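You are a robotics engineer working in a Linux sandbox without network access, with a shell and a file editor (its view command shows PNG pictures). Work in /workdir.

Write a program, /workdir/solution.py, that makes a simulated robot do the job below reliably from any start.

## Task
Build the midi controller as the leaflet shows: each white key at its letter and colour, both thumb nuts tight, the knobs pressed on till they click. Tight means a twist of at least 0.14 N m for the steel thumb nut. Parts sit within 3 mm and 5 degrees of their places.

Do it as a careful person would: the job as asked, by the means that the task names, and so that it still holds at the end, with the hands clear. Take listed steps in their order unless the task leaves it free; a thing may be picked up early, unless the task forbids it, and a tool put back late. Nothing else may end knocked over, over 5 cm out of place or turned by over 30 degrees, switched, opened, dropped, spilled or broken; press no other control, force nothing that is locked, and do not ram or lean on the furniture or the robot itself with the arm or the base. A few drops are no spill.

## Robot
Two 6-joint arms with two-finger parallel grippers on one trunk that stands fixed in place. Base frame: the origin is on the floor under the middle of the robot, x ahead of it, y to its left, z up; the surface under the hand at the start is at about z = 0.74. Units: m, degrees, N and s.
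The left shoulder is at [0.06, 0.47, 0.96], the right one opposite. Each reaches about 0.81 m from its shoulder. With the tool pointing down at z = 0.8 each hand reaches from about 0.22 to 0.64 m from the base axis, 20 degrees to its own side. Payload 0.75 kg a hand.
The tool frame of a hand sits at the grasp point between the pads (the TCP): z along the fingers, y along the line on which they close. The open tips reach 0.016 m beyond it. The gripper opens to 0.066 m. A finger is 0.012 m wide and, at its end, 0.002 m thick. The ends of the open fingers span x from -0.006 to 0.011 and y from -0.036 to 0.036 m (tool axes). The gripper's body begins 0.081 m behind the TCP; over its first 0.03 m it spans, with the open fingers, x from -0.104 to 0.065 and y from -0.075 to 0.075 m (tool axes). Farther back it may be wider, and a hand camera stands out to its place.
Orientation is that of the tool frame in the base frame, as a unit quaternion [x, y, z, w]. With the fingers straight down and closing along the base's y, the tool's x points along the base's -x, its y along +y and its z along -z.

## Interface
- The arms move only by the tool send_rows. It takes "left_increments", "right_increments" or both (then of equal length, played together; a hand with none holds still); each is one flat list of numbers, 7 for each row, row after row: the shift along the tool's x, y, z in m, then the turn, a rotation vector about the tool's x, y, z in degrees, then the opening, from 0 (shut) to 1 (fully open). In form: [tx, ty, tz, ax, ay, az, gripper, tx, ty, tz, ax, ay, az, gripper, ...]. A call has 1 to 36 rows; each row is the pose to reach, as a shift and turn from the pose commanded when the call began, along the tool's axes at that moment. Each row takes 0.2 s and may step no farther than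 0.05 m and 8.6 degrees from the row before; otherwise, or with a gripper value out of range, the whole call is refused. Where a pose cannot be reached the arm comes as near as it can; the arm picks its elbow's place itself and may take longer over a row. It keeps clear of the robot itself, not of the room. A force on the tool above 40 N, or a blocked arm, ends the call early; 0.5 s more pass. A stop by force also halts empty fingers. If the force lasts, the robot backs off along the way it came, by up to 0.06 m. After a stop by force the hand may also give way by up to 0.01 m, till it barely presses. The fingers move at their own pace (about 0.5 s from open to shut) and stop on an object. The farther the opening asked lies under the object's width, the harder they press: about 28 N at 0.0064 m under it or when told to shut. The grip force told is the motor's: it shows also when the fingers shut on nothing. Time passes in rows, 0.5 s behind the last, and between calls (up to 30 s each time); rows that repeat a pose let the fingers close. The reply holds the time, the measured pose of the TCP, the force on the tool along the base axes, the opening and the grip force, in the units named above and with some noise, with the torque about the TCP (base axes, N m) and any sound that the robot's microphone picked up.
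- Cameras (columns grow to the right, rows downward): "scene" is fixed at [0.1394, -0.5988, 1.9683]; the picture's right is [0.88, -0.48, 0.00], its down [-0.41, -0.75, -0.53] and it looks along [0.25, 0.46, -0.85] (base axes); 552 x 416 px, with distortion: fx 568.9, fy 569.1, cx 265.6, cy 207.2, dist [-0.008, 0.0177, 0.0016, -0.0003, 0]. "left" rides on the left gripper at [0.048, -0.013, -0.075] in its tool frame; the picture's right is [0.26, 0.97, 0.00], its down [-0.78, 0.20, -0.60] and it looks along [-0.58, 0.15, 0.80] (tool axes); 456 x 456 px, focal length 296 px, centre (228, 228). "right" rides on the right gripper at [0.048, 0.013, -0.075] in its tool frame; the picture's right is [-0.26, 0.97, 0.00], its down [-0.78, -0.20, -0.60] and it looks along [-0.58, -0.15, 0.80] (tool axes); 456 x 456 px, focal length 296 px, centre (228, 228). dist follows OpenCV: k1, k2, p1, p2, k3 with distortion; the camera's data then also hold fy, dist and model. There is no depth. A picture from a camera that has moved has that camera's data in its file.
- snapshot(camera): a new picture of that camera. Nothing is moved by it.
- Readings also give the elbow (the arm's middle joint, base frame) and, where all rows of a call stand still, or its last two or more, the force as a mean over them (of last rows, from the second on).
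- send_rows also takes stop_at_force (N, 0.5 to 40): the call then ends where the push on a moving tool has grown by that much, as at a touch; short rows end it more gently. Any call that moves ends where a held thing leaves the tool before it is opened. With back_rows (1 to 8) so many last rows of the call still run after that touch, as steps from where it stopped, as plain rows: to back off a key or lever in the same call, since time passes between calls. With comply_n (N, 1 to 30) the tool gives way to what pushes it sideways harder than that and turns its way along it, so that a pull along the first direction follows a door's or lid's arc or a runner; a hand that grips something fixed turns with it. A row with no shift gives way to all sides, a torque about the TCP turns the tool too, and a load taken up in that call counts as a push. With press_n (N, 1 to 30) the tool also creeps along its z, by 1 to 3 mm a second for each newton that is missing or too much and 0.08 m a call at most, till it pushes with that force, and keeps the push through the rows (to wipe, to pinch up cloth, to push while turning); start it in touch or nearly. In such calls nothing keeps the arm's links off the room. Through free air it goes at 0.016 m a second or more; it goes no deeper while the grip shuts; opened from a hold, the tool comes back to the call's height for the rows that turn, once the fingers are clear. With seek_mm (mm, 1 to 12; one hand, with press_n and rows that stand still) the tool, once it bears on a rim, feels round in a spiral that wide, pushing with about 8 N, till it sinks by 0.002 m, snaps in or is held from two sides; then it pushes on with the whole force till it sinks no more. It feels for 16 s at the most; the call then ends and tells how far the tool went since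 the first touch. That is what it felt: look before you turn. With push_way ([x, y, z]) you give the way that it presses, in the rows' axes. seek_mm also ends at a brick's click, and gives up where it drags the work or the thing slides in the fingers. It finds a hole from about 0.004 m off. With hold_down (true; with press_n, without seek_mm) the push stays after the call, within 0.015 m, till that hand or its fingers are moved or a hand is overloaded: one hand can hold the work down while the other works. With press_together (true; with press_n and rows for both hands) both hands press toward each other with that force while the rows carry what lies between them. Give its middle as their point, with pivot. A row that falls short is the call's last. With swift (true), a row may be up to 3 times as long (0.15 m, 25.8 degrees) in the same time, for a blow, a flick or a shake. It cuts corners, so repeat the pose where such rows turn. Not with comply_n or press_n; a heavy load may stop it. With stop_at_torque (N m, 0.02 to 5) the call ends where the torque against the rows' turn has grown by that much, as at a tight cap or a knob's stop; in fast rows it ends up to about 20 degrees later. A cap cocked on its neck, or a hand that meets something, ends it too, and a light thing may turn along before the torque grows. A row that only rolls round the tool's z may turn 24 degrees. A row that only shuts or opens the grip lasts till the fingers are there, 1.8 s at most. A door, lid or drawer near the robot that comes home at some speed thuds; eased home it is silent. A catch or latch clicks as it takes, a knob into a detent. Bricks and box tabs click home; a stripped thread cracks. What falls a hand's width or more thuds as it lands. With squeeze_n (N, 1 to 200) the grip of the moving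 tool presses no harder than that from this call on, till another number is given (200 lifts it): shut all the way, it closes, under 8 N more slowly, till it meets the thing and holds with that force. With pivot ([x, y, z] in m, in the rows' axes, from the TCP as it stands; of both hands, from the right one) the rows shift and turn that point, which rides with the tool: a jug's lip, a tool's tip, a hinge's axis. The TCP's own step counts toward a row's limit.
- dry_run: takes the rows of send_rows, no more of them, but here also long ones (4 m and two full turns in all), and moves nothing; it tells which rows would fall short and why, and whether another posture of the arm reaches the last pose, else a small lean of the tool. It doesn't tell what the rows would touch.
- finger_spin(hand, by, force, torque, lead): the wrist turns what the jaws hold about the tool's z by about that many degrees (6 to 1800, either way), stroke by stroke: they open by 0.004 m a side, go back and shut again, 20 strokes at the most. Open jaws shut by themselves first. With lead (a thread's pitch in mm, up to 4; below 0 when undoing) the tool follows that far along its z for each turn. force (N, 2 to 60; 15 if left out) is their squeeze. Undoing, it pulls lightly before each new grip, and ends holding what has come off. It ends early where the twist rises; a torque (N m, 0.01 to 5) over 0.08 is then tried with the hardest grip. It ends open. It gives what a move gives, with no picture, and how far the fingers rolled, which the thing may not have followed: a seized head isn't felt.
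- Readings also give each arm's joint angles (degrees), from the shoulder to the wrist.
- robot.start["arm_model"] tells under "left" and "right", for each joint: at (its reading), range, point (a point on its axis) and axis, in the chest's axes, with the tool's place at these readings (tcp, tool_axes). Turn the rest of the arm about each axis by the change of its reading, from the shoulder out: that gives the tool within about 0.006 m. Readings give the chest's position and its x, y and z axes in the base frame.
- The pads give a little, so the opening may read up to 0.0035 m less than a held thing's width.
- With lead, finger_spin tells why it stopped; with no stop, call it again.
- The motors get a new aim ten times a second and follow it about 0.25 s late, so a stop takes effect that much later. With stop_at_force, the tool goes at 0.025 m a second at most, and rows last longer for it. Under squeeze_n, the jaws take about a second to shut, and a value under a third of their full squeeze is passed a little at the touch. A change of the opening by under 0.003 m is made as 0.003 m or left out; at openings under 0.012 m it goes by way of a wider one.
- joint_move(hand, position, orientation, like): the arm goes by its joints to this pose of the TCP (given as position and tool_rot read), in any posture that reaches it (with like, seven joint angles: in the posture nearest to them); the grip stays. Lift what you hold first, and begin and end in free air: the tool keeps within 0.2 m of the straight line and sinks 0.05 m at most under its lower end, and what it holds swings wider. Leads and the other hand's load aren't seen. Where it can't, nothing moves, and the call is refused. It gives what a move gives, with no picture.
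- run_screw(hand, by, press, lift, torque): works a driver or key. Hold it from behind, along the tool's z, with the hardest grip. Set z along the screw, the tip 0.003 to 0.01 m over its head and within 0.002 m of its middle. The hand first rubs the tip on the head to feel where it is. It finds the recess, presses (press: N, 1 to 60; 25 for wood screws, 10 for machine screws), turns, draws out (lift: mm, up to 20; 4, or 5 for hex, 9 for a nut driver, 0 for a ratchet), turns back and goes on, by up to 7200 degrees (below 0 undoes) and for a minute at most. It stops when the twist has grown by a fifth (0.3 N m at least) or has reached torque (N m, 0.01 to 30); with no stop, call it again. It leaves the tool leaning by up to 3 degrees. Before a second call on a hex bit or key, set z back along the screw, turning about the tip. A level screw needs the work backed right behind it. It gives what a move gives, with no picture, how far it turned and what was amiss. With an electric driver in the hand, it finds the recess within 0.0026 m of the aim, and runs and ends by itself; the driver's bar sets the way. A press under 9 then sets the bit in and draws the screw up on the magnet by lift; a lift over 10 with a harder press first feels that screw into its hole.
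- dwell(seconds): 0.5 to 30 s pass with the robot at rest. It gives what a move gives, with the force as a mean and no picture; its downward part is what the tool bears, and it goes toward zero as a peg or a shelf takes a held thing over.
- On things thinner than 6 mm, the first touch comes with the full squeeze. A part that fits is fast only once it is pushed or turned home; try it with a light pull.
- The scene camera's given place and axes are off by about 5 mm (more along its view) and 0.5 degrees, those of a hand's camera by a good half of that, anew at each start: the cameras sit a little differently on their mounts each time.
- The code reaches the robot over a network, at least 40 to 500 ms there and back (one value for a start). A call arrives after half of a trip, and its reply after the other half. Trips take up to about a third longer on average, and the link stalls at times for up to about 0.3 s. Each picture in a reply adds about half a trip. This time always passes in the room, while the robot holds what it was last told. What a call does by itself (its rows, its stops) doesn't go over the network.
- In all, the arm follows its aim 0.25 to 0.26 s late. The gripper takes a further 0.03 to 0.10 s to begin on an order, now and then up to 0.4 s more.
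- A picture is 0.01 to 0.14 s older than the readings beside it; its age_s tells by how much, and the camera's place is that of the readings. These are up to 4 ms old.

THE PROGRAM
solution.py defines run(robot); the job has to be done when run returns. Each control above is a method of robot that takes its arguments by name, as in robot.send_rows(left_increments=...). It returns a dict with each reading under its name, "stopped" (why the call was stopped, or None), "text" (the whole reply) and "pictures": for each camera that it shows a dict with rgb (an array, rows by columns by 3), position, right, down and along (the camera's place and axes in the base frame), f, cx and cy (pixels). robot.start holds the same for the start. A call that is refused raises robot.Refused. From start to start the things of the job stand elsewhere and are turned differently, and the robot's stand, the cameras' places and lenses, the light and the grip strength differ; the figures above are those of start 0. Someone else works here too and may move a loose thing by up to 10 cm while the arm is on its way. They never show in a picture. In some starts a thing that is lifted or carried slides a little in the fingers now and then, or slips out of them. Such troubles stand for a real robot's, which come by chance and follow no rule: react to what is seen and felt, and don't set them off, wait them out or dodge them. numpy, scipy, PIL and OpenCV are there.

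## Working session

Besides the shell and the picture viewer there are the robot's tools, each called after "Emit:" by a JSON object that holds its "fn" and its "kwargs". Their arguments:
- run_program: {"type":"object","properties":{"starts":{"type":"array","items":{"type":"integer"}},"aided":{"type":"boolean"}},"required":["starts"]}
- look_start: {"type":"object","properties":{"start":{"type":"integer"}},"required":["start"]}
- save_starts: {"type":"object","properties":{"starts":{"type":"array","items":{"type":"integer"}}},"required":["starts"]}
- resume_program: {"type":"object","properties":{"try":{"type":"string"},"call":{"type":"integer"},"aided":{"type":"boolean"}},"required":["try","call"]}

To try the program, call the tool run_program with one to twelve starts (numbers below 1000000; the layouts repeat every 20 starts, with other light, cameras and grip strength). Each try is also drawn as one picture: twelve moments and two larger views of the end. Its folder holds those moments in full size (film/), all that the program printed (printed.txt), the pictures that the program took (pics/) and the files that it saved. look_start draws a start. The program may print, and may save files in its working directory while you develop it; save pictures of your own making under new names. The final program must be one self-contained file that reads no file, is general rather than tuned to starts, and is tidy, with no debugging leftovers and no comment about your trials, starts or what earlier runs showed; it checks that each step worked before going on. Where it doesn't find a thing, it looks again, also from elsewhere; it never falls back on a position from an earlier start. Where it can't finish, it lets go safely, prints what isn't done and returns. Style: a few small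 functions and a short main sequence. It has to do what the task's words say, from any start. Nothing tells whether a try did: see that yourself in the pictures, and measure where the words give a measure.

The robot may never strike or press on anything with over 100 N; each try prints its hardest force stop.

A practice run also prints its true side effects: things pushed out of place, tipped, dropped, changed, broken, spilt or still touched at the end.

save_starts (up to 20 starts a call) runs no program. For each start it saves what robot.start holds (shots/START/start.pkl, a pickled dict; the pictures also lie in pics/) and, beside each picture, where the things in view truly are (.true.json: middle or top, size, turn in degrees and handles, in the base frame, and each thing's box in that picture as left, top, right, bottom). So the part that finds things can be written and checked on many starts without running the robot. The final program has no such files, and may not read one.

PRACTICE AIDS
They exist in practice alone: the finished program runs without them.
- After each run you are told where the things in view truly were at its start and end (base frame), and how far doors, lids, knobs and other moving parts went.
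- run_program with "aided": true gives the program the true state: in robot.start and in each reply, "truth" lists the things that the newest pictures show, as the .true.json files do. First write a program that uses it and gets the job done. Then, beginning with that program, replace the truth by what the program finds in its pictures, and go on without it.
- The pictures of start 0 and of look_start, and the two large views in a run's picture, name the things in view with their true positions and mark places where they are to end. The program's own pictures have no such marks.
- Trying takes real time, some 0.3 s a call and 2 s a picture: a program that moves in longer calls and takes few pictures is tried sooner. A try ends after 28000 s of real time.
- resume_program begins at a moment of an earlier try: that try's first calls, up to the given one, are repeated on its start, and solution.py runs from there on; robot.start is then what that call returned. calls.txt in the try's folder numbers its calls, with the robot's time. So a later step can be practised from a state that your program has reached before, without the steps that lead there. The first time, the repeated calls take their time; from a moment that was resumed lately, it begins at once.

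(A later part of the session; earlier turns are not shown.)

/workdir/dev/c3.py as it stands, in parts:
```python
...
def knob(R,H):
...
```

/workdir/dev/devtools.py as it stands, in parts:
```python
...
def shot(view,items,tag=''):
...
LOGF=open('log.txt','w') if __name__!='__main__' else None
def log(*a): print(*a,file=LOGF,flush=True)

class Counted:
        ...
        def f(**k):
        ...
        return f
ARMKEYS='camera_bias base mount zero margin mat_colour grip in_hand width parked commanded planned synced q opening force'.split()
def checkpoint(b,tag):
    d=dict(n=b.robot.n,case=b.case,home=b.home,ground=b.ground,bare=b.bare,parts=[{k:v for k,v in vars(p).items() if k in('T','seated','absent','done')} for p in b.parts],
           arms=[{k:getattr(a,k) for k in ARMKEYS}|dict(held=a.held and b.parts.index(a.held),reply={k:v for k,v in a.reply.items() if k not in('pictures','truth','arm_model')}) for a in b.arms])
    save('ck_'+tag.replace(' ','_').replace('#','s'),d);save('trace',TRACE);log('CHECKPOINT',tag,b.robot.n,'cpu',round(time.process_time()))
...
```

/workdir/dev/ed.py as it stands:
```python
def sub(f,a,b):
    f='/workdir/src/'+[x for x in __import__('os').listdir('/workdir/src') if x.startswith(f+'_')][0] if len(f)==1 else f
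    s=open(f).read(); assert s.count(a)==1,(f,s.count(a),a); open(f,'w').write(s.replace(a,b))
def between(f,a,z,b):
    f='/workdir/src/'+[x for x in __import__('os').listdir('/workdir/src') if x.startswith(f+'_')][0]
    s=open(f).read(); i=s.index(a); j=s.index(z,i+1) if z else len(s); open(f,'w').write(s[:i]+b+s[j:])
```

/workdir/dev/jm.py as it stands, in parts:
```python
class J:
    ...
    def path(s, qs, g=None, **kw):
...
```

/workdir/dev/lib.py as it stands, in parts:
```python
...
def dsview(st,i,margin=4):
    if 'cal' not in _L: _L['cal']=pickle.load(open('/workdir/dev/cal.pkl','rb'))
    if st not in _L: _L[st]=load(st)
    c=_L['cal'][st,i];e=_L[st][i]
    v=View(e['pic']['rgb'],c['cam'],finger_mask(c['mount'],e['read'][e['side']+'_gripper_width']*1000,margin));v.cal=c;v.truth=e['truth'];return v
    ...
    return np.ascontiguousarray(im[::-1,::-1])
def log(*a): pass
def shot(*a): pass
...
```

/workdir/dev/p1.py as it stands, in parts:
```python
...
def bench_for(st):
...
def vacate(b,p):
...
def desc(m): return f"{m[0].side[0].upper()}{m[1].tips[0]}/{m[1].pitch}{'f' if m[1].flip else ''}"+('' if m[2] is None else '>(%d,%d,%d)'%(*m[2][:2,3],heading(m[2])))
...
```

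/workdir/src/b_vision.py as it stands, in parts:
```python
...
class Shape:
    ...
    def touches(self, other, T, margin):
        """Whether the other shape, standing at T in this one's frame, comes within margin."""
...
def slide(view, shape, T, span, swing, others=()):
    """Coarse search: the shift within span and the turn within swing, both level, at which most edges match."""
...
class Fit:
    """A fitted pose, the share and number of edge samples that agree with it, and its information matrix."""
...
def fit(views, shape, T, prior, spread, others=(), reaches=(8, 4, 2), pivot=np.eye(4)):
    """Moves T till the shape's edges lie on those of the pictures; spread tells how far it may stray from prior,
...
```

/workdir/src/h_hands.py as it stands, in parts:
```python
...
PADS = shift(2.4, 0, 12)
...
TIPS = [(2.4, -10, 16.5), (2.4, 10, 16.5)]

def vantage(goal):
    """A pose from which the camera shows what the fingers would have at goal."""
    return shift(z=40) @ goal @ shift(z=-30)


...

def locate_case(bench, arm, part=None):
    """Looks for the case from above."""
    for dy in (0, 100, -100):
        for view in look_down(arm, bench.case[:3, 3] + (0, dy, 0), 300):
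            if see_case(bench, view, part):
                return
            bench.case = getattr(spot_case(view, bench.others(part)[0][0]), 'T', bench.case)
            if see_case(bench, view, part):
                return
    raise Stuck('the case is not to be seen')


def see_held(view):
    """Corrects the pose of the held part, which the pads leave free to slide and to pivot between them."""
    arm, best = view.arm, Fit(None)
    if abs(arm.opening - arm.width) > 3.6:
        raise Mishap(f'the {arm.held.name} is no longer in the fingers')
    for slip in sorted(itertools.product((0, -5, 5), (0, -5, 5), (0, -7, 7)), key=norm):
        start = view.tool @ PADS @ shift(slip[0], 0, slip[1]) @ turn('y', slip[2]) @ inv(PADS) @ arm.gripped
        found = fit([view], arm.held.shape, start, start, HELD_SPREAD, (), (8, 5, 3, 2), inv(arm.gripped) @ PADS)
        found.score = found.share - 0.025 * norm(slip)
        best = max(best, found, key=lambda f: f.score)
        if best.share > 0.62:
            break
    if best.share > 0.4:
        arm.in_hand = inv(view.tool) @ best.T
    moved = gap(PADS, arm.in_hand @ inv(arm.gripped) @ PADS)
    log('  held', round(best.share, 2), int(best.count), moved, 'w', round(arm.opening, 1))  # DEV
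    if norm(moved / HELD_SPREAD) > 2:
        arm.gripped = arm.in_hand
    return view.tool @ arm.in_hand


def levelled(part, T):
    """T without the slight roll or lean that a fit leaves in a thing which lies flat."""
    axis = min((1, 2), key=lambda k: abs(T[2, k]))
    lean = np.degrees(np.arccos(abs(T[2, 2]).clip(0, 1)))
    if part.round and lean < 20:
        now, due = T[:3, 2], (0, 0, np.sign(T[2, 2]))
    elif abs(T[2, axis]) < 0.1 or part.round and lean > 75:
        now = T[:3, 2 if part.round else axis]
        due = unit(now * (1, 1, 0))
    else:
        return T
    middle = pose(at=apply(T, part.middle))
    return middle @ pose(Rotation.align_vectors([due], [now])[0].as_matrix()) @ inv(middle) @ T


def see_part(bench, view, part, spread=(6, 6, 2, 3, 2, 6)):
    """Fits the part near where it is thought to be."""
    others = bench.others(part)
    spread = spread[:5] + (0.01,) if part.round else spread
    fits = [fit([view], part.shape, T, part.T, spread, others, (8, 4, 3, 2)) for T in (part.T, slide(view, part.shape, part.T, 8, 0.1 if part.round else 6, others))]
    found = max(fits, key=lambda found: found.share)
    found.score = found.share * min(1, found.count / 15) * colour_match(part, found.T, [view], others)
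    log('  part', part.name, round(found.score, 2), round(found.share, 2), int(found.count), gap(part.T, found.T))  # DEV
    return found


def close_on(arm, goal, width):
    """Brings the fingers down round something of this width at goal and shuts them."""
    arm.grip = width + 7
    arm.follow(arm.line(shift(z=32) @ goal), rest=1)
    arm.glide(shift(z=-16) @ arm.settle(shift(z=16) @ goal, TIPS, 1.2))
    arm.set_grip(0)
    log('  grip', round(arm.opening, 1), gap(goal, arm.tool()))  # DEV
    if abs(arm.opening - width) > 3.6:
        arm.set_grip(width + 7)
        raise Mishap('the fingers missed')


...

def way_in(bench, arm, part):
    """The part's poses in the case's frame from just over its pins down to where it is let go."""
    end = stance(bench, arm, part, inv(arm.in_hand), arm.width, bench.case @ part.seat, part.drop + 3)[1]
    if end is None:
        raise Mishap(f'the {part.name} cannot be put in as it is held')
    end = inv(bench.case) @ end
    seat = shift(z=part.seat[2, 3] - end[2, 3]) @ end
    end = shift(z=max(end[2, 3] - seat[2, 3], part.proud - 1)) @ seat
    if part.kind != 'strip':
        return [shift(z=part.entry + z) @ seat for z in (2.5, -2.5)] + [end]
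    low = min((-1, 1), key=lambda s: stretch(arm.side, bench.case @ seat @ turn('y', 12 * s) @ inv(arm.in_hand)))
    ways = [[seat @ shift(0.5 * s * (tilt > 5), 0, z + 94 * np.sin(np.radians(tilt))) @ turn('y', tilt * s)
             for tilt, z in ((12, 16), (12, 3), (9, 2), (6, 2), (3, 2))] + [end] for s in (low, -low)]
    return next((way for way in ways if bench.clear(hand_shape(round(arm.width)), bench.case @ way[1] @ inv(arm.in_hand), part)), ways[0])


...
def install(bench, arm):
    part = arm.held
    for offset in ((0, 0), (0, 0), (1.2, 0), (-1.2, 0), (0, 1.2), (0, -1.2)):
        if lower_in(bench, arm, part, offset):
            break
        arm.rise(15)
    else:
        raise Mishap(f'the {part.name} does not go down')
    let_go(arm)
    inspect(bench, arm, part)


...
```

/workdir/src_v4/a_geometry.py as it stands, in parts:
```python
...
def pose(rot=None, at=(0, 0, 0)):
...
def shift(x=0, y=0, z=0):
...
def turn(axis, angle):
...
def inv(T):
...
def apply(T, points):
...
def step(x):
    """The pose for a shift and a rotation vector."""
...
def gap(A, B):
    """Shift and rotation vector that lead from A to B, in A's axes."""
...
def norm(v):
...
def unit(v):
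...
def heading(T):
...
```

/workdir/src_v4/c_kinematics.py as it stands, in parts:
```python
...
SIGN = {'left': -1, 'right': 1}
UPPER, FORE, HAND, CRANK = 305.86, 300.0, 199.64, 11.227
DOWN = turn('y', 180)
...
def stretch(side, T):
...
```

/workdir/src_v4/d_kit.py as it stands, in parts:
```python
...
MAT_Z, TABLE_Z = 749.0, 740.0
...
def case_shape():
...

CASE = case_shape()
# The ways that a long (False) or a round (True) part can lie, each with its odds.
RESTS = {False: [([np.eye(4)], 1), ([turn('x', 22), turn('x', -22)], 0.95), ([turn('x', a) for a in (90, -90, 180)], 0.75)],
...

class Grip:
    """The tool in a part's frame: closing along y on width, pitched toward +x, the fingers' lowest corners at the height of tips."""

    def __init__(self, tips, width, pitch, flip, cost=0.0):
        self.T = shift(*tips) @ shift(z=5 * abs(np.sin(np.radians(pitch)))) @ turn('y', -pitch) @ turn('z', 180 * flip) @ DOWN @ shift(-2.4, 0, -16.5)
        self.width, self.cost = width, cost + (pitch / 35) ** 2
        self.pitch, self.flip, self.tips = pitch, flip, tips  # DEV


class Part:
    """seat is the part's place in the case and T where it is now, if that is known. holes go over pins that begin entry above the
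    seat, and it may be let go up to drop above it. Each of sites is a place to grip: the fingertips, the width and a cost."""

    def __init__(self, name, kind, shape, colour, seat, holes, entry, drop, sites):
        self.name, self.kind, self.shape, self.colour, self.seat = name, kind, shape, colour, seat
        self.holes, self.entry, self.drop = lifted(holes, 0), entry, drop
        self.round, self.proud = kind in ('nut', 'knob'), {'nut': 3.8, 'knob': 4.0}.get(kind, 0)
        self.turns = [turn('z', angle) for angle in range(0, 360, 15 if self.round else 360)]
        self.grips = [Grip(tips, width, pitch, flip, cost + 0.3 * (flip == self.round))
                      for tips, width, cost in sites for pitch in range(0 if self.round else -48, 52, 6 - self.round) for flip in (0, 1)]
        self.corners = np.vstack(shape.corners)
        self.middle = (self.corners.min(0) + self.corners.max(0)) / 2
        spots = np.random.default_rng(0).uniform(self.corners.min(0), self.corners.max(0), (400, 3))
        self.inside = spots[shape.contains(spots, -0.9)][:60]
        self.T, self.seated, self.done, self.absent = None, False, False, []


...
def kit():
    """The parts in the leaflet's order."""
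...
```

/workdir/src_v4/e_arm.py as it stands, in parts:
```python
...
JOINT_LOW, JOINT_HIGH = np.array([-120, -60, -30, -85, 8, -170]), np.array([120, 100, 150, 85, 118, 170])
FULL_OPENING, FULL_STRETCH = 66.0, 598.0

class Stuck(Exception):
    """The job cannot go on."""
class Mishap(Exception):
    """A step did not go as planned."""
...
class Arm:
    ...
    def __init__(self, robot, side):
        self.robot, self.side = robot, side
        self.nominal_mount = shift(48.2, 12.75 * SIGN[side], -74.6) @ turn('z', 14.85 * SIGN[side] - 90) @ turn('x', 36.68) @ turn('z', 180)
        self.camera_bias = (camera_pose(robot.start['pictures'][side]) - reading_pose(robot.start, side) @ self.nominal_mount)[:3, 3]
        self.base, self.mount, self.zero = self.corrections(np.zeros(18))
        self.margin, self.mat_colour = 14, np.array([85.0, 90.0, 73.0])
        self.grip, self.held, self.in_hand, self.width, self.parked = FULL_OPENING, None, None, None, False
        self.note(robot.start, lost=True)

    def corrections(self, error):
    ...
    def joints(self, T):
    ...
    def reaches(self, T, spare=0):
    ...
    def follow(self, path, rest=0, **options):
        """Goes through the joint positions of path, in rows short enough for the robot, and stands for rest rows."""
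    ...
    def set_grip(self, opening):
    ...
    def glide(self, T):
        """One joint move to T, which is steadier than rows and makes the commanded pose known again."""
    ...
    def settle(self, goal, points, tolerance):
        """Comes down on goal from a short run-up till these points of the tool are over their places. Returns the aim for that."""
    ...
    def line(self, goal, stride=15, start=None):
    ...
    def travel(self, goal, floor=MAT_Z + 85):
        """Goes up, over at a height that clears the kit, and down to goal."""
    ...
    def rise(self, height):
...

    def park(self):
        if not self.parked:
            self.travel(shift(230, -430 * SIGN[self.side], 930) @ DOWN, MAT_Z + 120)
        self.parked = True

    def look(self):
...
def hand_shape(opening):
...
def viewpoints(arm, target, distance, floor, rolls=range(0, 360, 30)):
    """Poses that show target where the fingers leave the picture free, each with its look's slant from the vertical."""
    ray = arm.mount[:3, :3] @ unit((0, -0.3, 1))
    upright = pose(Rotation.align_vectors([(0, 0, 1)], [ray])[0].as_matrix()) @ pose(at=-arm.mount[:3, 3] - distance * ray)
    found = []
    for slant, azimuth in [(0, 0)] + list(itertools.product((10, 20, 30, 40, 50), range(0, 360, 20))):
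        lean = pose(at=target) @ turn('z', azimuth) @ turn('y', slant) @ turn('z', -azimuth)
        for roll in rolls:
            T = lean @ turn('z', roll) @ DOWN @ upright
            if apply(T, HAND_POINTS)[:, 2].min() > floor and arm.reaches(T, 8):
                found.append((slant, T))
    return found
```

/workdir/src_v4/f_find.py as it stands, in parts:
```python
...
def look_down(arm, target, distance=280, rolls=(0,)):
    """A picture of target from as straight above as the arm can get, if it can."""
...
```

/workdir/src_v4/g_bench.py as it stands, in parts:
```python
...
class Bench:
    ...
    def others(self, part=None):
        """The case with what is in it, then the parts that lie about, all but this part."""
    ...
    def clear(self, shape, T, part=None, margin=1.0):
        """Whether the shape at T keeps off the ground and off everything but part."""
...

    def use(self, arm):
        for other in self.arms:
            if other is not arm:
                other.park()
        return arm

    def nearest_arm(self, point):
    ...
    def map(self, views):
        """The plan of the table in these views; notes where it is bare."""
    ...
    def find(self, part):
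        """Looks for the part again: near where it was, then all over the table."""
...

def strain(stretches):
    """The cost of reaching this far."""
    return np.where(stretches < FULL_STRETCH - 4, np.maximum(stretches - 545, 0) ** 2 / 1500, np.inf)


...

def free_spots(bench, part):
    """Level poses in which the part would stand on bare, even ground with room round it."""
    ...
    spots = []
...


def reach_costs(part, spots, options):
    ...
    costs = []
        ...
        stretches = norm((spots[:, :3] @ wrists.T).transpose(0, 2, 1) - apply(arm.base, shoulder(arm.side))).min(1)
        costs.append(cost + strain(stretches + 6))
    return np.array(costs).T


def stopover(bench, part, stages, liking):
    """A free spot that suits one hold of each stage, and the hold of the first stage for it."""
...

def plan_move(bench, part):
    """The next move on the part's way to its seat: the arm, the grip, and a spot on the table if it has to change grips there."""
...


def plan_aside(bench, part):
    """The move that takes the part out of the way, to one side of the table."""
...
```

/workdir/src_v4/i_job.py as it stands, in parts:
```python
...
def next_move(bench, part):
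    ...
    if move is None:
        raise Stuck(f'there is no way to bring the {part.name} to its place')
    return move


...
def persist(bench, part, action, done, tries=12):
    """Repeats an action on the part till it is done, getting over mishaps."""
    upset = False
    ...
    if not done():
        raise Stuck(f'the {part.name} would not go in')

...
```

```bash
cd /workdir && cat > /tmp/e.py <<'E'
import sys;sys.path.insert(0,'/workdir/dev')
from ed import *
# ---- kit
between('d','class Grip:','class Part:','''class Grip:
    """The tool in the frame of a part that lies turned by rest: closing along y on width, pitched toward +x,
    the fingers' lowest corners at the height of tips."""

    def __init__(self, tips, width, pitch, flip, cost=0.0, rest=np.eye(4)):
        lean = shift(z=5 * abs(np.sin(np.radians(pitch)))) @ turn('y', -pitch)
        self.T = inv(rest) @ shift(*tips) @ lean @ turn('z', 180 * flip) @ DOWN @ shift(-2.4, 0, -16.5)
        self.width, self.cost, self.upright = width, cost + (pitch / 35) ** 2, rest[2, 2] > 0.9
        self.pitch, self.flip, self.tips = pitch, flip, tips  # DEV


def odd_grips(shape, rests, places):
    """Grips for a thing that has toppled over, at these shares of its length."""
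    grips = []
    for rest, place in itertools.product(rests, places):
        skin = apply(rest, shape.skin)
        x = skin[:, 0].min() + place * np.ptp(skin[:, 0])
        near = skin[abs(skin[:, 0] - x) < 7]
        low, high = near.min(0), near.max(0)
        tips = (x, (low[1] + high[1]) / 2, max(low[2] + 3, high[2] - 14))
        grips += [Grip(tips, high[1] - low[1], pitch, flip, 2, rest) for pitch in range(-40, 41, 20) for flip in (0, 1)]
    return grips


''')
sub('d','''        self.grips = [Grip(tips, width, pitch, flip, cost + 0.3 * (flip == self.round))
                      for tips, width, cost in sites for pitch in range(0 if self.round else -48, 52, 6 - self.round) for flip in (0, 1)]
''','''        self.grips = [Grip(np.add(tips, (self.round * pitch / 14, 0, 0)), width, pitch, flip, cost + 0.3 * (flip == self.round))
                      for tips, width, cost in sites for pitch in range(0 if self.round else -48, 52, 6 - self.round) for flip in (0, 1)]
        self.grips += (odd_grips(shape, [turn('y', 90), turn('x', 180)], [0.55]) if self.round else
                       odd_grips(shape, [turn('x', angle) for angle in (90, -90, 180)], [0.2, 0.5, 0.8]))
''')
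sub('d',"self.T, self.seated, self.done, self.absent = None, False, False, []","self.T, self.seated, self.fast = None, False, not self.round")
# ---- arm
sub('e',"FULL_OPENING, FULL_STRETCH = 66.0, 598.0","FULL_OPENING, FULL_STRETCH = 66.0, 601.0\nSTIFFNESS = np.array([1.4, 1.4, 1.4, 2.5, 2.5, 2.5])  # N m for each degree that a joint is off its aim")
sub('e',"arm.reaches(T, 8):\n                found","arm.reaches(T, 11):\n                found")
sub('e',"self.grip, self.held, self.in_hand, self.width, self.parked = FULL_OPENING, None, None, None, False","self.grip, self.parked = FULL_OPENING, False\n        self.held = self.gripped = self.in_hand = self.width = None")
sub('e','''    def park(self):''','''    def push(self, T, force):
        """Aims so far beyond T that the soft joints press straight down there with this force."""
        q = self.joints(T)
        levers = np.array([self.tool(q + dq)[2, 3] - T[2, 3] for dq in np.eye(6)]) * 0.18 / np.pi
        self.follow(np.linspace(self.planned, q - force * levers / STIFFNESS, 4)[1:], rest=2)

    def take(self, part, in_hand):
        self.held, self.width, self.gripped, self.in_hand = part, self.opening, in_hand, in_hand

    def empty(self):
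        """Whether the fingers have lost what they held."""
        return abs(self.opening - self.width) > 3.6

    def park(self):''')
# ---- planning
between('g','def strain(','def free_spots','''def strain(stretches, spare=14):
    """The cost of reaching this far, with so much of the arm's length kept for corrections."""
    return np.where(stretches < FULL_STRETCH - spare, np.maximum(stretches - 545, 0) ** 2 / 1500, np.inf)


def stance(bench, arm, part, tool, width, T, drop=0, spare=14):
    """The best way to have the tool (in the part's frame) on the part at T, or up to drop over it: the cost and the part's pose."""
    def cost(U):
        return strain(stretch(arm.side, inv(arm.base) @ U), spare) + 8 * U[2, 1] ** 2 + (arm.joints(U)[5] / 400) ** 2
    ways = [(cost(T @ S @ tool), T @ S) for S in part.turns if (T @ S @ tool)[2, 2] < -0.55]
    for price, way in sorted(ways, key=lambda way: way[0]):
        if price < 8 and arm.reaches(way @ tool):
            for z in np.arange(0, drop + 0.1, 1.0):
                if bench.clear(hand_shape(round(width + 7)), shift(z=z) @ way @ tool, part):
                    return price + 0.05 * z, shift(z=z) @ way
    return np.inf, None


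def holds(bench, part, T, drop=0):
    """The cost of each arm and grip that can hold the part at T."""
    costs = {(arm, grip): stance(bench, arm, part, grip.T, grip.width, T, drop)[0] + grip.cost / 2 for arm in bench.arms for grip in part.grips}
    return {hold: cost for hold, cost in costs.items() if np.isfinite(cost)}


''')
sub('g','''        costs.append(cost + strain(stretches + 6))''','''        costs.append(cost + strain(stretches + 2) + (0 if grip.T[2, 2] < -0.55 else np.inf))''')
between('g','def plan_move','def plan_aside','''def meeting(bench, giver, part, tool, width):
    """A pose of the part in the air where the other hand can take it by its top from the giver, and that hand's grip."""
    taker = bench.partner(giver)
    options = [(S @ grip.T, grip) for grip in part.grips if grip.upright for S in part.turns]
    for other, grip in sorted(options, key=lambda o: abs(o[0][:3, 2] @ tool[:3, 2]) + o[1].cost / 4):
        a, b = tool[:3, 2], other[:3, 2]
        if abs(a @ b) < 0.45 and not hand_shape(round(width)).touches(hand_shape(round(grip.width + 7)), inv(tool) @ other, 1.5 if part.round else 7):
            turned = pose(Rotation.align_vectors([(0, 0, -1), (0, SIGN[giver.side], 0)], [a + b, a - b])[0].as_matrix())
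            T = shift(350, 0, MAT_Z + 100) @ turned @ pose(at=-(tool + other)[:3, 3] / 2)
            T = shift(z=max(0, MAT_Z + 75 - apply(T, part.corners)[:, 2].min())) @ T
            if giver.reaches(T @ tool, 10) and taker.reaches(T @ other, 10):
                return T, other, grip.width
    return None


def plan_move(bench, part):
    """The next move on the part's way to its seat: the arm, the grip and the goal, which is the seat, a spot on the table
    where it changes grips, or the other hand."""
    takes, puts = holds(bench, part, part.T), holds(bench, part, bench.case @ part.seat, part.drop)
    if not puts:
        raise Stuck(f'the place of the {part.name} is out of reach')
    direct = [hold for hold in takes if hold in puts]
    if direct:
        return *min(direct, key=lambda hold: takes[hold] + puts[hold]), 'seat'
    move = stopover(bench, part, [takes, puts], lambda at: norm(at - bench.case[:3, 3]) / 200)
    return move or next(((arm, grip, 'hand') for arm, grip in sorted(takes, key=takes.get) if meeting(bench, arm, part, grip.T, grip.width)), None)


''')
sub('g','''    def use(self, arm):
        for other in self.arms:
            if other is not arm:
                other.park()
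        return arm
''','''    def partner(self, arm):
        return self.arms[1 - self.arms.index(arm)]

    def use(self, arm):
        self.partner(arm).park()
        return arm
''')
# ---- hands
between('h','def vantage','def locate_case','''def above(tool, height):
    """The tool raised by height, in the plane between its fingers."""
    return tool @ pose(at=height * unit(tool[2, :3] * (1, 0, 1)))


def behind(tool, distance):
    return tool @ shift(z=-distance)


def vantage(goal):
    """A pose from which the camera shows what the fingers would have at goal."""
    return behind(above(goal, 40), 30)


def see_case(bench, view, part=None):
    """Corrects the case's pose by a view of it. Returns whether it was there."""
    (shape, T), *others = bench.others(part)
    if part is not None:
        others.append((part.shape, view.tool @ view.arm.in_hand if part is view.arm.held else part.T))
    level, best = shift(*T[:2, 3], MAT_Z) @ turn('z', heading(T)), Fit(None)
    for span in (0, 12):
        if best.share < 0.65:
            start = slide(view, shape, level, span, 4, others) if span else level
            best = max(best, fit([view], shape, start, level, (5, 5, 1.5, 0.4, 0.4, 2), others, (10, 5, 3, 2)), key=lambda f: f.share)
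    log('  case', round(best.share, 2), int(best.count), None if best.T is None else gap(T, best.T))  # DEV
    if best.share > 0.42 and best.count > 25:
        bench.case = best.T
    return bench.case is best.T


''')
sub('h',"    if abs(arm.opening - arm.width) > 3.6:\n        raise Mishap(f'the {arm.held.name} is no","    if arm.empty():\n        raise Mishap(f'the {arm.held.name} is no")
between('h','def levelled','def see_part','''def levelled(part, T):
    """T without the slight roll or lean that a fit leaves in a thing which lies flat."""
    middle = pose(at=apply(T, part.middle))
    if part.round:
        lean = np.degrees(np.arccos(T[2, 2].clip(-1, 1)))
        flat = 90 * round(lean / 90)
        lean = flat if abs(lean - flat) < 17 else lean
        return middle @ turn('z', np.degrees(np.arctan2(T[1, 2], T[0, 2]))) @ turn('y', lean) @ pose(at=-part.middle)
    now = T[:3, min((1, 2), key=lambda k: abs(T[2, k]))]
    if abs(now[2]) > 0.1:
        return T
    return middle @ pose(Rotation.align_vectors([now * (1, 1, 0)], [now])[0].as_matrix()) @ inv(middle) @ T


''')
between('h','def close_on','def way_in','''def close_on(arm, goal, width, way=above):
    """Brings the fingers round something of this width at goal and shuts them."""
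    arm.grip = width + 7
    arm.follow(arm.line(way(goal, 32)), rest=1)
    arm.glide(way(arm.settle(way(goal, 16), TIPS, 1.2), -16))
    arm.set_grip(0)
    log('  grip', round(arm.opening, 1), gap(goal, arm.tool()))  # DEV
    if abs(arm.opening - width) > 3.6:
        arm.set_grip(width + 7)
        arm.follow(arm.line(way(goal, 32)))
        raise Mishap('the fingers missed')


def pinched(arm, T, tool):
    """Where in the hand a part is that lay at T and was to be gripped by tool: the jaws centre it, but leave the rest."""
    return PADS @ inv(tool @ PADS @ step(gap(tool @ PADS, inv(T) @ arm.tool() @ PADS) * (1, 0, 1, 0, 1, 0)))


def fetch(bench, arm, part, grip):
    part.T = stance(bench, arm, part, grip.T, grip.width, part.T)[1]
    arm.grip = FULL_OPENING
    arm.travel(vantage(part.T @ grip.T))
    view = arm.look()
    found = see_part(bench, view, part)
    shot(view, [(part.shape, found.T)], 'fetch ' + part.name)  # DEV
    if found.score < 0.35:
        raise Mishap(f'the {part.name} is not where it was')
    part.T = min((levelled(part, found.T) @ S for S in part.turns), key=lambda T: norm(gap(part.T, T)[3:]))
    close_on(arm, shift(z=-2 * (part.kind == 'strip')) @ part.T @ grip.T, grip.width)
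    arm.take(part, pinched(arm, part.T, grip.T))
    bench.vacate(part)
    arm.rise(35)


def let_go(arm, way=above):
    """Opens the fingers a little and takes them away to where the camera shows the part."""
    tool, arm.held = arm.tool(), None
    arm.set_grip(arm.opening + 7)
    arm.glide(way(tool, 20))
    arm.grip = FULL_OPENING
    arm.follow(arm.line(behind(way(tool, 40), 30)), rest=2)


def set_down(bench, arm, spot):
    part = arm.held
    spot = stance(bench, arm, part, inv(arm.in_hand), arm.width, spot, 6, 0)[1]
    if spot is None:
        raise Mishap(f'the {part.name} cannot be put down as it is held')
    arm.travel(shift(z=35) @ spot @ inv(arm.in_hand))
    see_held(arm.look())
    arm.glide(shift(z=-8.5) @ arm.settle(shift(z=8) @ spot @ inv(arm.in_hand), TIPS, 2.5))
    part.T = spot
    let_go(arm)
    view = arm.look()
    found = see_part(bench, view, part)
    shot(view, [(part.shape, found.T)], 'down ' + part.name)  # DEV
    if found.score < 0.45:
        raise Mishap(f'the {part.name} is not where it was put')
    part.T = levelled(part, found.T)


def hand_over(bench, giver):
    """Passes the held part to the other hand, which takes it by its top."""
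    part, taker = giver.held, bench.partner(giver)
    plan = meeting(bench, giver, part, inv(giver.in_hand), giver.width)
    if plan is None:
        raise Stuck(f'there is no way to put the {part.name} down')
    T, tool, width = plan
    giver.travel(T @ inv(giver.in_hand), MAT_Z + 70)
    T = see_held(giver.look())
    taker.grip = width + 25
    taker.travel(behind(T @ tool, 55), MAT_Z + 70)
    view, hand = taker.look(), [(hand_shape(round(giver.width)), giver.tool())]
    found = max((fit([view], part.shape, T @ shift(x, y), T, (4, 4, 3, 2, 2, 2), hand) for x in (0, -5, 5) for y in (0, -4, 4)), key=lambda f: f.share)
    log('  handover', round(found.share, 2), int(found.count), gap(T, found.T))  # DEV
    shot(view, [(part.shape, found.T)], 'hand ' + part.name)  # DEV
    T = found.T if found.share > 0.5 else T
    close_on(taker, T @ tool, width, behind)
    taker.take(part, pinched(taker, T, tool))
    let_go(giver, behind)
    giver.park()


''')
sub('h',"bench.case @ part.seat, part.drop + 3)[1]","bench.case @ part.seat, part.drop + 3, 0)[1]")
sub('h','''((0, 0), (0, 0), (1.2, 0), (-1.2, 0), (0, 1.2), (0, -1.2)):''','''((0, 0), (0, 0), (1, 0.6), (-1, -0.6)):''')
sub('h','''does not go down')
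    let_go(arm)
''','''does not go down')
    part.T = arm.tool() @ arm.in_hand
    let_go(arm)
''')
E
python3 /tmp/e.py
cat > src/j_fasten.py <<'E'
# ---------------------------------------------------------------- nuts and knobs

# The wrist's friction reads as 0.09 N m, so this reading means a twist well over the 0.14 N m that are asked for.
TIGHT = 0.26


def best_stroke(bench, nut):
    """The arm and the longest run of tool poses, in the nut's seat, that turn it clockwise."""
    seat, runs = bench.case @ nut.seat, []
    for arm, pitch, flip in itertools.product(bench.arms, range(0, 46, 5), (0, 1)):
        grip, run = Grip((pitch / 14, 0, 6), 20, pitch, flip).T, []
        for yaw in np.arange(360, -360, -7.5):
            tool = turn('z', yaw) @ grip
            q = arm.joints(seat @ tool)
            fine = arm.reaches(seat @ tool, 11) and abs(q[3]) < 60 and q[4] > 20 and abs(q[5]) < 160
            if run and abs(q[5] - arm.joints(seat @ run[-1])[5]) > 90:
                run = []
            run = run + [tool] if fine and bench.clear(hand_shape(31), seat @ tool, nut) else []
            runs.append((min(len(run), 25) - pitch / 7, arm, run[-25:]))
    _, arm, run = max(runs, key=lambda run: run[0])
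    if len(run) < 5:
        raise Stuck(f'the {nut.name} is out of reach')
    return arm, run


def turn_once(arm, stroke):
    """Grips the nut, turns it through the stroke or till it resists, and goes back. Returns the last twist in N m."""
    arm.glide(stroke[0])
    arm.set_grip(0)
    log('  turn', round(arm.opening, 1), end=' ')  # DEV
    for k in range(1, len(stroke), 3):
        arm.follow([arm.joints(tool) for tool in stroke[k:k + 3]])
        twist = arm.reply[arm.side + '_moment'][2]
        log(twist, end=' ')  # DEV
        if twist > TIGHT:
            break
    log(round(arm.opening, 1), gap(stroke[min(k + 2, len(stroke) - 1)] @ PADS, arm.tool() @ PADS)[:3])  # DEV
    arm.set_grip(31)
    arm.follow([arm.joints(tool) for tool in stroke[k::-1]], rest=1)
    return twist


def standing(bench, view, part):
    """How far a nut or knob stands above its seat."""
    see_case(bench, view, part)
    seat = bench.case @ part.seat
    fits = [fit([view], part.shape, T, T, (0.5, 0.5, 5, 0.5, 0.5, 0.1), bench.others(part), (5, 3, 2)) for T in (seat, seat @ shift(z=4))]
    found = max(fits, key=lambda found: found.share)
    log('  stands', round(found.share, 2), gap(seat, found.T)[:3])  # DEV
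    if found.share < 0.4:
        raise Mishap(f'the {part.name} is not to be seen in its place')
    part.T = found.T
    return gap(seat, found.T)[2]


def tighten(bench, nut):
    """Turns the nut down till it has resisted two strokes in a row."""
    arm, stroke = best_stroke(bench, nut)
    log('STROKE', arm.side, len(stroke), stroke[0][:3, 2], 't', arm.reply['clock'])  # DEV
    arm.grip = 45
    bench.use(arm).travel(shift(z=40) @ bench.case @ nut.seat @ stroke[0])
    standing(bench, arm.look(), nut)
    arm.grip = 31
    arm.follow(arm.line(bench.case @ nut.seat @ stroke[0], 8))
    twists = [0]
    while not nut.fast and len(twists) * len(stroke) < 500:
        twists.append(turn_once(arm, [bench.case @ nut.seat @ tool for tool in stroke]))
        view = arm.look()
        nut.fast = standing(bench, view, nut) < 1.5 and min(twists[-2:]) > TIGHT
    shot(view, [bench.others(nut)[0], (nut.shape, nut.T)], 'tight ' + nut.name)  # DEV
    arm.rise(40)
    print(f'{nut.name}: twist {max(twists):.2f} N m')


def press(bench, knob):
    """Grips the knob where it stands and presses harder and harder till it clicks."""
    seat = bench.case @ knob.seat
    options = holds(bench, knob, seat)
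    arm, grip = min(options, key=options.get)
    tool = inv(seat) @ stance(bench, arm, knob, grip.T, grip.width, seat)[1] @ grip.T
    arm.grip = FULL_OPENING
    bench.use(arm).travel(vantage(seat @ tool))
    goal = shift(z=standing(bench, arm.look(), knob)) @ bench.case @ knob.seat @ tool
    close_on(arm, goal, grip.width)
    goal, clicked = arm.tool(), False
    for force in range(4, 34, 3):
        arm.push(goal, force)
        log('  press', force, (arm.tool() @ PADS - goal @ PADS)[:3, 3], arm.force, arm.q - arm.joints(goal))  # DEV
        clicked = 'click' in arm.reply['text']
        if clicked or arm.tool()[2, 3] < goal[2, 3] - 12:
            break
    arm.push(arm.tool(), 0)
    let_go(arm)
    view = arm.look()
    height = standing(bench, view, knob)
    shot(view, [bench.others(knob)[0], (knob.shape, knob.T)], 'pressed ' + knob.name)  # DEV
    knob.fast = clicked and height < 2 or height < 0.8
E
cat > src/k_job.py <<'E'


# ---------------------------------------------------------------- the job


def recover(bench, part):
    """After a mishap: frees the hands and finds the part again, unless it is still held or in its seat."""
    for arm in bench.arms:
        if arm.held and arm.empty():
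            arm.held.T, arm.held = arm.tool() @ arm.in_hand, None
        if not arm.held and arm.grip == 0 and arm.opening > 3:
            arm.set_grip(arm.opening + 9)
        if not arm.parked:
            arm.rise(30)
    if not any(arm.held for arm in bench.arms):
        locate_case(bench, bench.nearest_arm(bench.case[:3, 3]))
        if not part.seated:
            bench.find(part)


def carry(bench, part, move):
    arm, grip, goal = move
    log('MOVE', part.name, arm.side, np.array(grip.tips), grip.pitch, grip.flip, goal if isinstance(goal, str) else (goal[:3, 3], round(heading(goal))), 't', arm.reply['clock'])  # DEV
    fetch(bench, bench.use(arm), part, grip)
    if not isinstance(goal, str):
        set_down(bench, arm, goal)
    elif goal == 'seat':
        install(bench, arm)
    else:
        hand_over(bench, arm)


def next_move(bench, part):
    """Plans the part's next move, with a fresh look at the table if it has to be put down there."""
    move = plan_move(bench, part)
    if move is None or not isinstance(move[2], str):
        target = bench.case[:3, 3] - (150, 0, 0) if move is None else move[2][:3, 3]
        bench.map(look_down(bench.nearest_arm(target) if move is None else bench.use(move[0]), target))
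        move = plan_move(bench, part)
    if move is None:
        raise Stuck(f'there is no way to bring the {part.name} to its place')
    return move


def put_away(bench, arm):
    """Stands the held part on the nearest free spot, or passes it to the other hand if it is not held by its top."""
    held = Grip((0, 0, 0), arm.width, 0, 0)
    held.T = inv(arm.in_hand)
    move = stopover(bench, arm.held, [{(arm, held): 0}], lambda at: norm(at - arm.tool()[:3, 3]) / 100)
    if move is None:
        hand_over(bench, bench.use(arm))
    else:
        set_down(bench, bench.use(arm), move[2])


def advance(bench, part):
    """One move on the part's way from where it is to being fast in its seat."""
    holder = next((arm for arm in bench.arms if arm.held), None)
    if holder:
        put_away(bench, holder)
    elif part.seated:
        (tighten if part.kind == 'nut' else press)(bench, part)
    elif part.T is None:
        bench.find(part)
    else:
        carry(bench, part, next_move(bench, part))


def persist(bench, part, action, done):
    """Repeats an action on the part till it is done, getting over mishaps."""
    upset = False
    for _ in range(20):
        if done() and not upset:
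            return
        try:
            due, upset = recover if upset else action, False
            due(bench, part)
        except Mishap as mishap:
            print(f'{part.name}: {mishap}')
            log('MISHAP', mishap)  # DEV
            upset = True
    raise Stuck(f'the {part.name} would not go in')


def clear_away(bench, part):
    if any(arm.held for arm in bench.arms):
        return advance(bench, part)
    move = plan_aside(bench, part)
    if move is None:
        raise Stuck(f'there is no room for the {part.name}')
    carry(bench, part, move)


def pull(bench, target):
    """Draws the case by its front bar to target."""
    def cost(arm, pitch, tool):
        return abs(pitch) / 30 + strain(stretch(arm.side, inv(arm.base) @ bench.case @ tool)) + abs(arm.joints(bench.case @ tool)[5]) / 200
    grips = [(arm, pitch, BAR @ Grip((0, 0, 0), 12.5, pitch, flip).T) for arm in bench.arms for pitch in range(-30, 31, 6) for flip in (0, 1)]
    arm, _, tool = min(grips, key=lambda grip: cost(*grip))
    bench.use(arm).travel(vantage(bench.case @ tool))
    if not see_case(bench, arm.look()):
        raise Mishap('the case is not where it was')
    aim = bench.case @ tool
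    close_on(arm, aim, 12.5)
    for _ in range(10):
        miss = (target @ tool - arm.tool())[:2, 3]
        if norm(miss) < 3:
            break
        aim = shift(*miss * min(0.8, 11 / norm(miss))) @ aim
        arm.glide(aim)
        log('  pull', gap(target @ tool, arm.tool()), arm.force)  # DEV
    arm.glide(arm.tool())
    bench.case = arm.tool() @ inv(tool)
    let_go(arm)
    locate_case(bench, arm)
    log('  drawn', gap(bench.home, bench.case))  # DEV


def draw_case(bench):
    """Draws the case a little toward the robot, so that the hands reach its back, after clearing the way."""
    def in_way(part):
        return any(arm.held for arm in bench.arms) or part.T is not None and CASE.touches(part.shape, inv(target) @ part.T, 16)
    far = np.mean([(inv(arm.base) @ bench.home)[0, 3] for arm in bench.arms]) - 480
    target = bench.home @ shift(-np.clip(far, 0, 36))
    if far > 8:
        for part in bench.parts:
            if in_way(part):
                persist(bench, part, clear_away, lambda: not in_way(part))
        persist(bench, bench.parts[0], lambda *_: pull(bench, target), lambda: gap(target, bench.case)[0] < 8)
E
python3 - <<'E'
import sys;sys.path.insert(0,'/workdir/dev')
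from ed import *
sub('d',"CASE = case_shape()\n","CASE, BAR = case_shape(), turn('z', 90) @ shift(0, 81.15, 12)\n")
s=open('/workdir/dev/devtools.py').read()
s=s.replace("def log(*a): print(*a,file=LOGF,flush=True)","def log(*a,**k): print(*a,file=LOGF,flush=True,**k)").replace("'T','seated','absent','done'","'T','seated','fast'").replace("grip in_hand width","grip gripped in_hand width")
open('/workdir/dev/devtools.py','w').write(s)
s=open('/workdir/dev/lib.py').read().replace("def log(*a): pass","def log(*a,**k): pass");open('/workdir/dev/lib.py','w').write(s)
E
cat dev/p1.py; cd dev; python3 -c "
from lib import *
t=time.time();K=kit();print(time.time()-t,[len(p.grips) for p in K])"
```

```text
from c4 import *
def log(*a): pass
class FR:
    def __init__(s):
        s.start=pickle.load(open('/workdir/shots/0/start.pkl','rb'))
def bench_for(st):
    f=f'/workdir/dev/bench{st}.pkl';b=Bench(FR());d=pickle.load(open(f'/workdir/runs/009_start{st}/survey.pkl','rb'))
    for a,e in zip(b.arms,d['err']): a.base,a.mount,a.zero=a.corrections(e)
    if not os.path.exists(f):
        V,b.case,toT=survey_data(st);b.ground=ground_plan(V);plan=b.map(V)
        for p in sorted(b.parts,key=lambda p:-np.ptp(p.corners,axis=0)[0]): b.spot(p,V,plan)
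        pickle.dump((b.case,b.ground,b.bare,[p.T for p in b.parts]),open(f,'wb'))
    b.case,b.ground,b.bare,Ts=pickle.load(open(f,'rb'));b.home=b.case
    for p,T in zip(b.parts,Ts): p.T=T
    return b
import lib;lib.log=log
def vacate(b,p):
    m=heights([(p.shape,p.T)],8)>0
    if p.kind in('rail','strip'):
        m&=heights([(Bl,b.home)],1)==0
    b.bare|=m&(b.ground>0)
Bl=Shape()
for y in(-75,75): Bl.block(rect(-178,-138,y-4,y+4),0,9)
for y in(-183,-297): Bl.block(rect(-93,-57,y-4,y+4),0,9)
def desc(m): return f"{m[0].side[0].upper()}{m[1].tips[0]}/{m[1].pitch}{'f' if m[1].flip else ''}"+('' if m[2] is None else '>(%d,%d,%d)'%(*m[2][:2,3],heading(m[2])))
if __name__=='__main__':
  for st in eval(sys.argv[1]):
    b=bench_for(st);t0=time.time();s=''
    x=np.mean([(inv(a.base)@b.case)[0,3] for a in b.arms]);pull=np.clip(x-480,0,35);b.case=b.case@shift(-pull)
    rail=b.parts[14]
    if CASE.touches(rail.shape,inv(b.case)@rail.T,5):
        b.case=b.home;m=plan_aside(b,rail);s+=' aside:'+desc(m);vacate(b,rail);rail.T=m[2];b.case=b.home@shift(-pull)
    for p in b.parts:
        s+=f' [{p.name[:3]}'
        for k in range(3):
            if p.T is None: s+=' lost';break
            try: m=plan_move(b,p)
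            except Stuck: s+=' UNREACH';break
            if m is None and not rail.seated and abs(rail.T[1,3])<200:
                m=plan_aside(b,rail);s+=' rail:'+desc(m);vacate(b,rail);rail.T=m[2];m=plan_move(b,p)
            if m is None: s+=' NONE';break
            s+=' '+desc(m);vacate(b,p)
            if m[2] is None: break
            p.T=m[2]
        p.seated=True;s+=']'
    print(st,round(x),f'{time.time()-t0:.0f}s',s,flush=True)
0.2234208583831787 [328, 294, 294, 294, 294, 294, 294, 294, 294, 226, 226, 226, 226, 226, 464, 42, 42, 42, 42]
```

```bash
cd /workdir/dev && python3 - <<'E'
s=open('p1.py').read()
i=s.index('def desc')
s=s[:i]+'''def desc(m): return f"{m[0].side[0].upper()}{m[1].tips[0]:.0f}/{m[1].pitch}{'f' if m[1].flip else ''}"+({'seat':'','hand':'>HAND'}[m[2]] if isinstance(m[2],str) else '>(%d,%d)'%tuple(m[2][:2,3]))
if __name__=='__main__':
  for st in eval(sys.argv[1]):
    b=bench_for(st);t0=time.time();s='';n=0
    x=np.mean([(inv(a.base)@b.case)[0,3] for a in b.arms]);pull=np.clip(x-480,0,36);target=b.case@shift(-pull)
    if pull>8:
      for p in b.parts:
        if p.T is not None and CASE.touches(p.shape,inv(target)@p.T,16):
            m=plan_aside(b,p);s+=f' aside {p.name[:3]}:'+(desc(m) if m else 'NONE')
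            if m: vacate(b,p);p.T=m[2]
      b.case=target
    for p in b.parts:
        u=f' [{p.name[:3]}'+(' t%d'%np.degrees(np.arccos(p.T[2,2])) if p.T is not None and p.T[2,2]<0.9 else '');plain=len(u)<6
        for k in range(4):
            if p.T is None: u+=' lost';plain=0;break
            p.T=levelled(p,p.T)
            try: m=plan_move(b,p)
            except Stuck: u+=' UNREACH';plain=0;break
            if m is None: u+=' NONE';plain=0;break
            u+=' '+desc(m);vacate(b,p);n+=1
            if isinstance(m[2],str):
                if m[2]=='seat': break
                T,tool,w=meeting(b,m[0],p,m[1].T,m[1].width);g=Grip((0,0,0),w,0,0);g.T=tool;t=b.partner(m[0]);plain=0
                m=stopover(b,p,[{(t,g):0}],lambda at:norm(at-T[:3,3])/100)
                if m is None: u+=' NOSPOT';break
                u+='>(%d,%d)'%tuple(m[2][:2,3])
            p.T=m[2]
        p.seated=True
        if not plain or k>1 or p.kind=='rail' or p.round and u[5:7]==' t' or len(sys.argv)>2: s+=u+']'
        if p.kind=='nut':
            try: a,r=best_stroke(b,p);s+=f' <{a.side[0]}{len(r)}/{np.degrees(np.arccos(-r[0][2,2])):.0f}>'
            except Stuck: s+=' <NOSTROKE>'
    print(st,round(x),f'{time.time()-t0:.0f}s',n,s,flush=True)
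'''
open('p1.py','w').write(s)
E
rm -f bench*.pkl; (python3 p1.py "range(0,20,2)" > /tmp/p1a.txt 2>&1 &) ; timeout 570 python3 p1.py "range(1,20,2)" > /tmp/p1b.txt 2>&1; cat /tmp/p1a.txt /tmp/p1b.txt
```

```text
0 580 41s 29  aside con:R15/-24f>(452,-372) [con R0/18f>HAND>(396,244) L0/0f>(484,212) L-75/36f] <l17/25> <r13/40>
1 516 31s 23  aside con:L0/0f>(460,348) [con L-30/24f] <l25/0> <r17/35>
3 537 31s 22  aside con:L0/18f>(524,372) [con L-60/42] <l16/35> <r25/0>
Traceback (most recent call last):
  File "/workdir/dev/p1.py", line 28, in <module>
    b=bench_for(st);t0=time.time();s='';n=0
  File "/workdir/dev/p1.py", line 7, in bench_for
    f=f'/workdir/dev/bench{st}.pkl';b=Bench(FR());d=pickle.load(open(f'/workdir/runs/009_start{st}/survey.pkl','rb'))
                                                                ~~~~^^^^^^^^^^^^^^^^^^^^^^^^^^^^^^^^^^^^^^^^^^^^^^^^
FileNotFoundError: [Errno 2] No such file or directory: '/workdir/runs/009_start5/survey.pkl'
```

```bash
cd /workdir && ls runs | tr '\n' ' '; ls runs/*/survey*.pkl | tr '\n' ' '; sleep 100; cat /tmp/p1a.txt
```

```text
002_start0 003_start2 004_start2 005_start0 005_start2 005_start33 005_start7 006_start2 007_start13 007_start15 007_start9 008_start0 008_start2 008_start8 009_start0 009_start1 009_start13 009_start14 009_start15 009_start18 009_start2 009_start3 009_start4 009_start6 009_start7 009_start8 010_start1 011_start1 012_start1 013_start1 014_start1 015_start1 016_start1 017_start1 018_start2 019_start0 019_start1 019_start2 020_start2 021_start1 022_start2 023_start2 024_start0 024_start1 024_start11 024_start2 024_start3 024_start5 024_start7 runs/008_start0/survey.pkl runs/008_start2/survey.pkl runs/008_start8/survey.pkl runs/009_start0/survey.pkl runs/009_start1/survey.pkl runs/009_start13/survey.pkl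 runs/009_start14/survey.pkl runs/009_start15/survey.pkl runs/009_start18/survey.pkl runs/009_start2/survey.pkl runs/009_start3/survey.pkl runs/009_start4/survey.pkl runs/009_start6/survey.pkl runs/009_start7/survey.pkl runs/009_start8/survey.pkl runs/019_start0/survey0.pkl runs/019_start1/survey0.pkl runs/019_start2/survey-25.pkl runs/019_start2/survey0.pkl runs/019_start2/survey25.pkl runs/024_start0/survey0.pkl runs/024_start1/survey-25.pkl runs/024_start1/survey0.pkl runs/024_start1/survey25.pkl runs/024_start11/survey0.pkl runs/024_start2/survey0.pkl runs/024_start3/survey0.pkl runs/024_start5/survey0.pkl runs/024_start7/survey0.pkl 0 580 41s 29  aside con:R15/-24f>(452,-372) [con R0/18f>HAND>(396,244) L0/0f>(484,212) L-75/36f] <l17/25> <r13/40>
2 481 35s 22  [con R0/-18f] <r15/40> [rig t90 NONE] <r25/0>
4 566 33s 24  aside con:R0/-12f>(484,-404) [hig t144 NONE] [con R0/18f>HAND>(412,188) L0/0f>(436,188) L-75/48] <l15/35> <r16/30>
```

```bash
cd /workdir && python3 - <<'E'
import sys;sys.path.insert(0,'/workdir/dev')
from ed import *
between('g','def plan_aside',None,'''def plan_aside(bench, part, case):
    """The move that takes the part to one side of the table, if possible to where it is handy for the case at that pose."""
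    def liking(at):
        return abs(abs(at[:, 1]) - 370) / 40 + abs(at[:, 0] - 420) / 100
    takes = holds(bench, part, part.T)
    return stopover(bench, part, [takes, holds(bench, part, case @ part.seat)], liking) or stopover(bench, part, [takes], liking)
''')
sub('k','''def clear_away(bench, part):''','''def clear_away(bench, part, case):''')
sub('k',"move = plan_aside(bench, part)","move = plan_aside(bench, part, case)")
sub('k',"persist(bench, part, clear_away, lambda","persist(bench, part, functools.partial(clear_away, case=target), lambda")
E
sed -i 's/m=plan_aside(b,p)/m=plan_aside(b,p,target)/' dev/p1.py; cat /tmp/p1a.txt | tail -n +4; cd dev; cat > t10.py <<'E'
from p1 import *
b=bench_for(2);p=b.parts[16];p.T=levelled(p,p.T);print(p.T,b.case[:3,3])
for q in b.parts[:16]: q.seated=True
for q in b.parts[17:]: print(q.name,q.T[:3,3])
H=holds(b,p,p.T);print([(a.side,g.pitch,g.flip,g.upright,round(c,1)) for (a,g),c in H.items()])
for a,g in list(H)[:3]:
    tool=g.T;print(meeting(b,a,p,tool,g.width))
g=[g for g in p.grips if not g.upright and g.pitch==0][0];print(g.tips,g.width)
for yaw in(0,45,90):
  o=turn('z',yaw)@p.grips[0].T
  print([hand_shape(20).touches(hand_shape(27),inv(g.T)@o,m) for m in(-2,-1,0,1,1.5)])
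E
python3 t10.py
```

```text
[[  -0.      0.04   -1.    257.36]
 [  -0.     -1.     -0.04 -269.33]
 [  -1.      0.      0.    745.62]
 [   0.      0.      0.      1.  ]] [ 469.75 -120.21  749.  ]
orange knob [ 283.2  -364.75  749.35]
green knob [ 336.61 -470.77  748.81]
[('right', 0, 1, np.False_, np.float64(1.0)), ('right', 20, 0, np.False_, np.float64(1.3)), ('right', 20, 1, np.False_, np.float64(1.2)), ('right', 40, 0, np.False_, np.float64(1.8))]
None
None
None
(np.float64(8.8), np.float64(0.0), np.float64(-4.0)) 20.0
[True, True, True, True, True]
[True, True, True, True, True]
[False, False, True, True, True]
```

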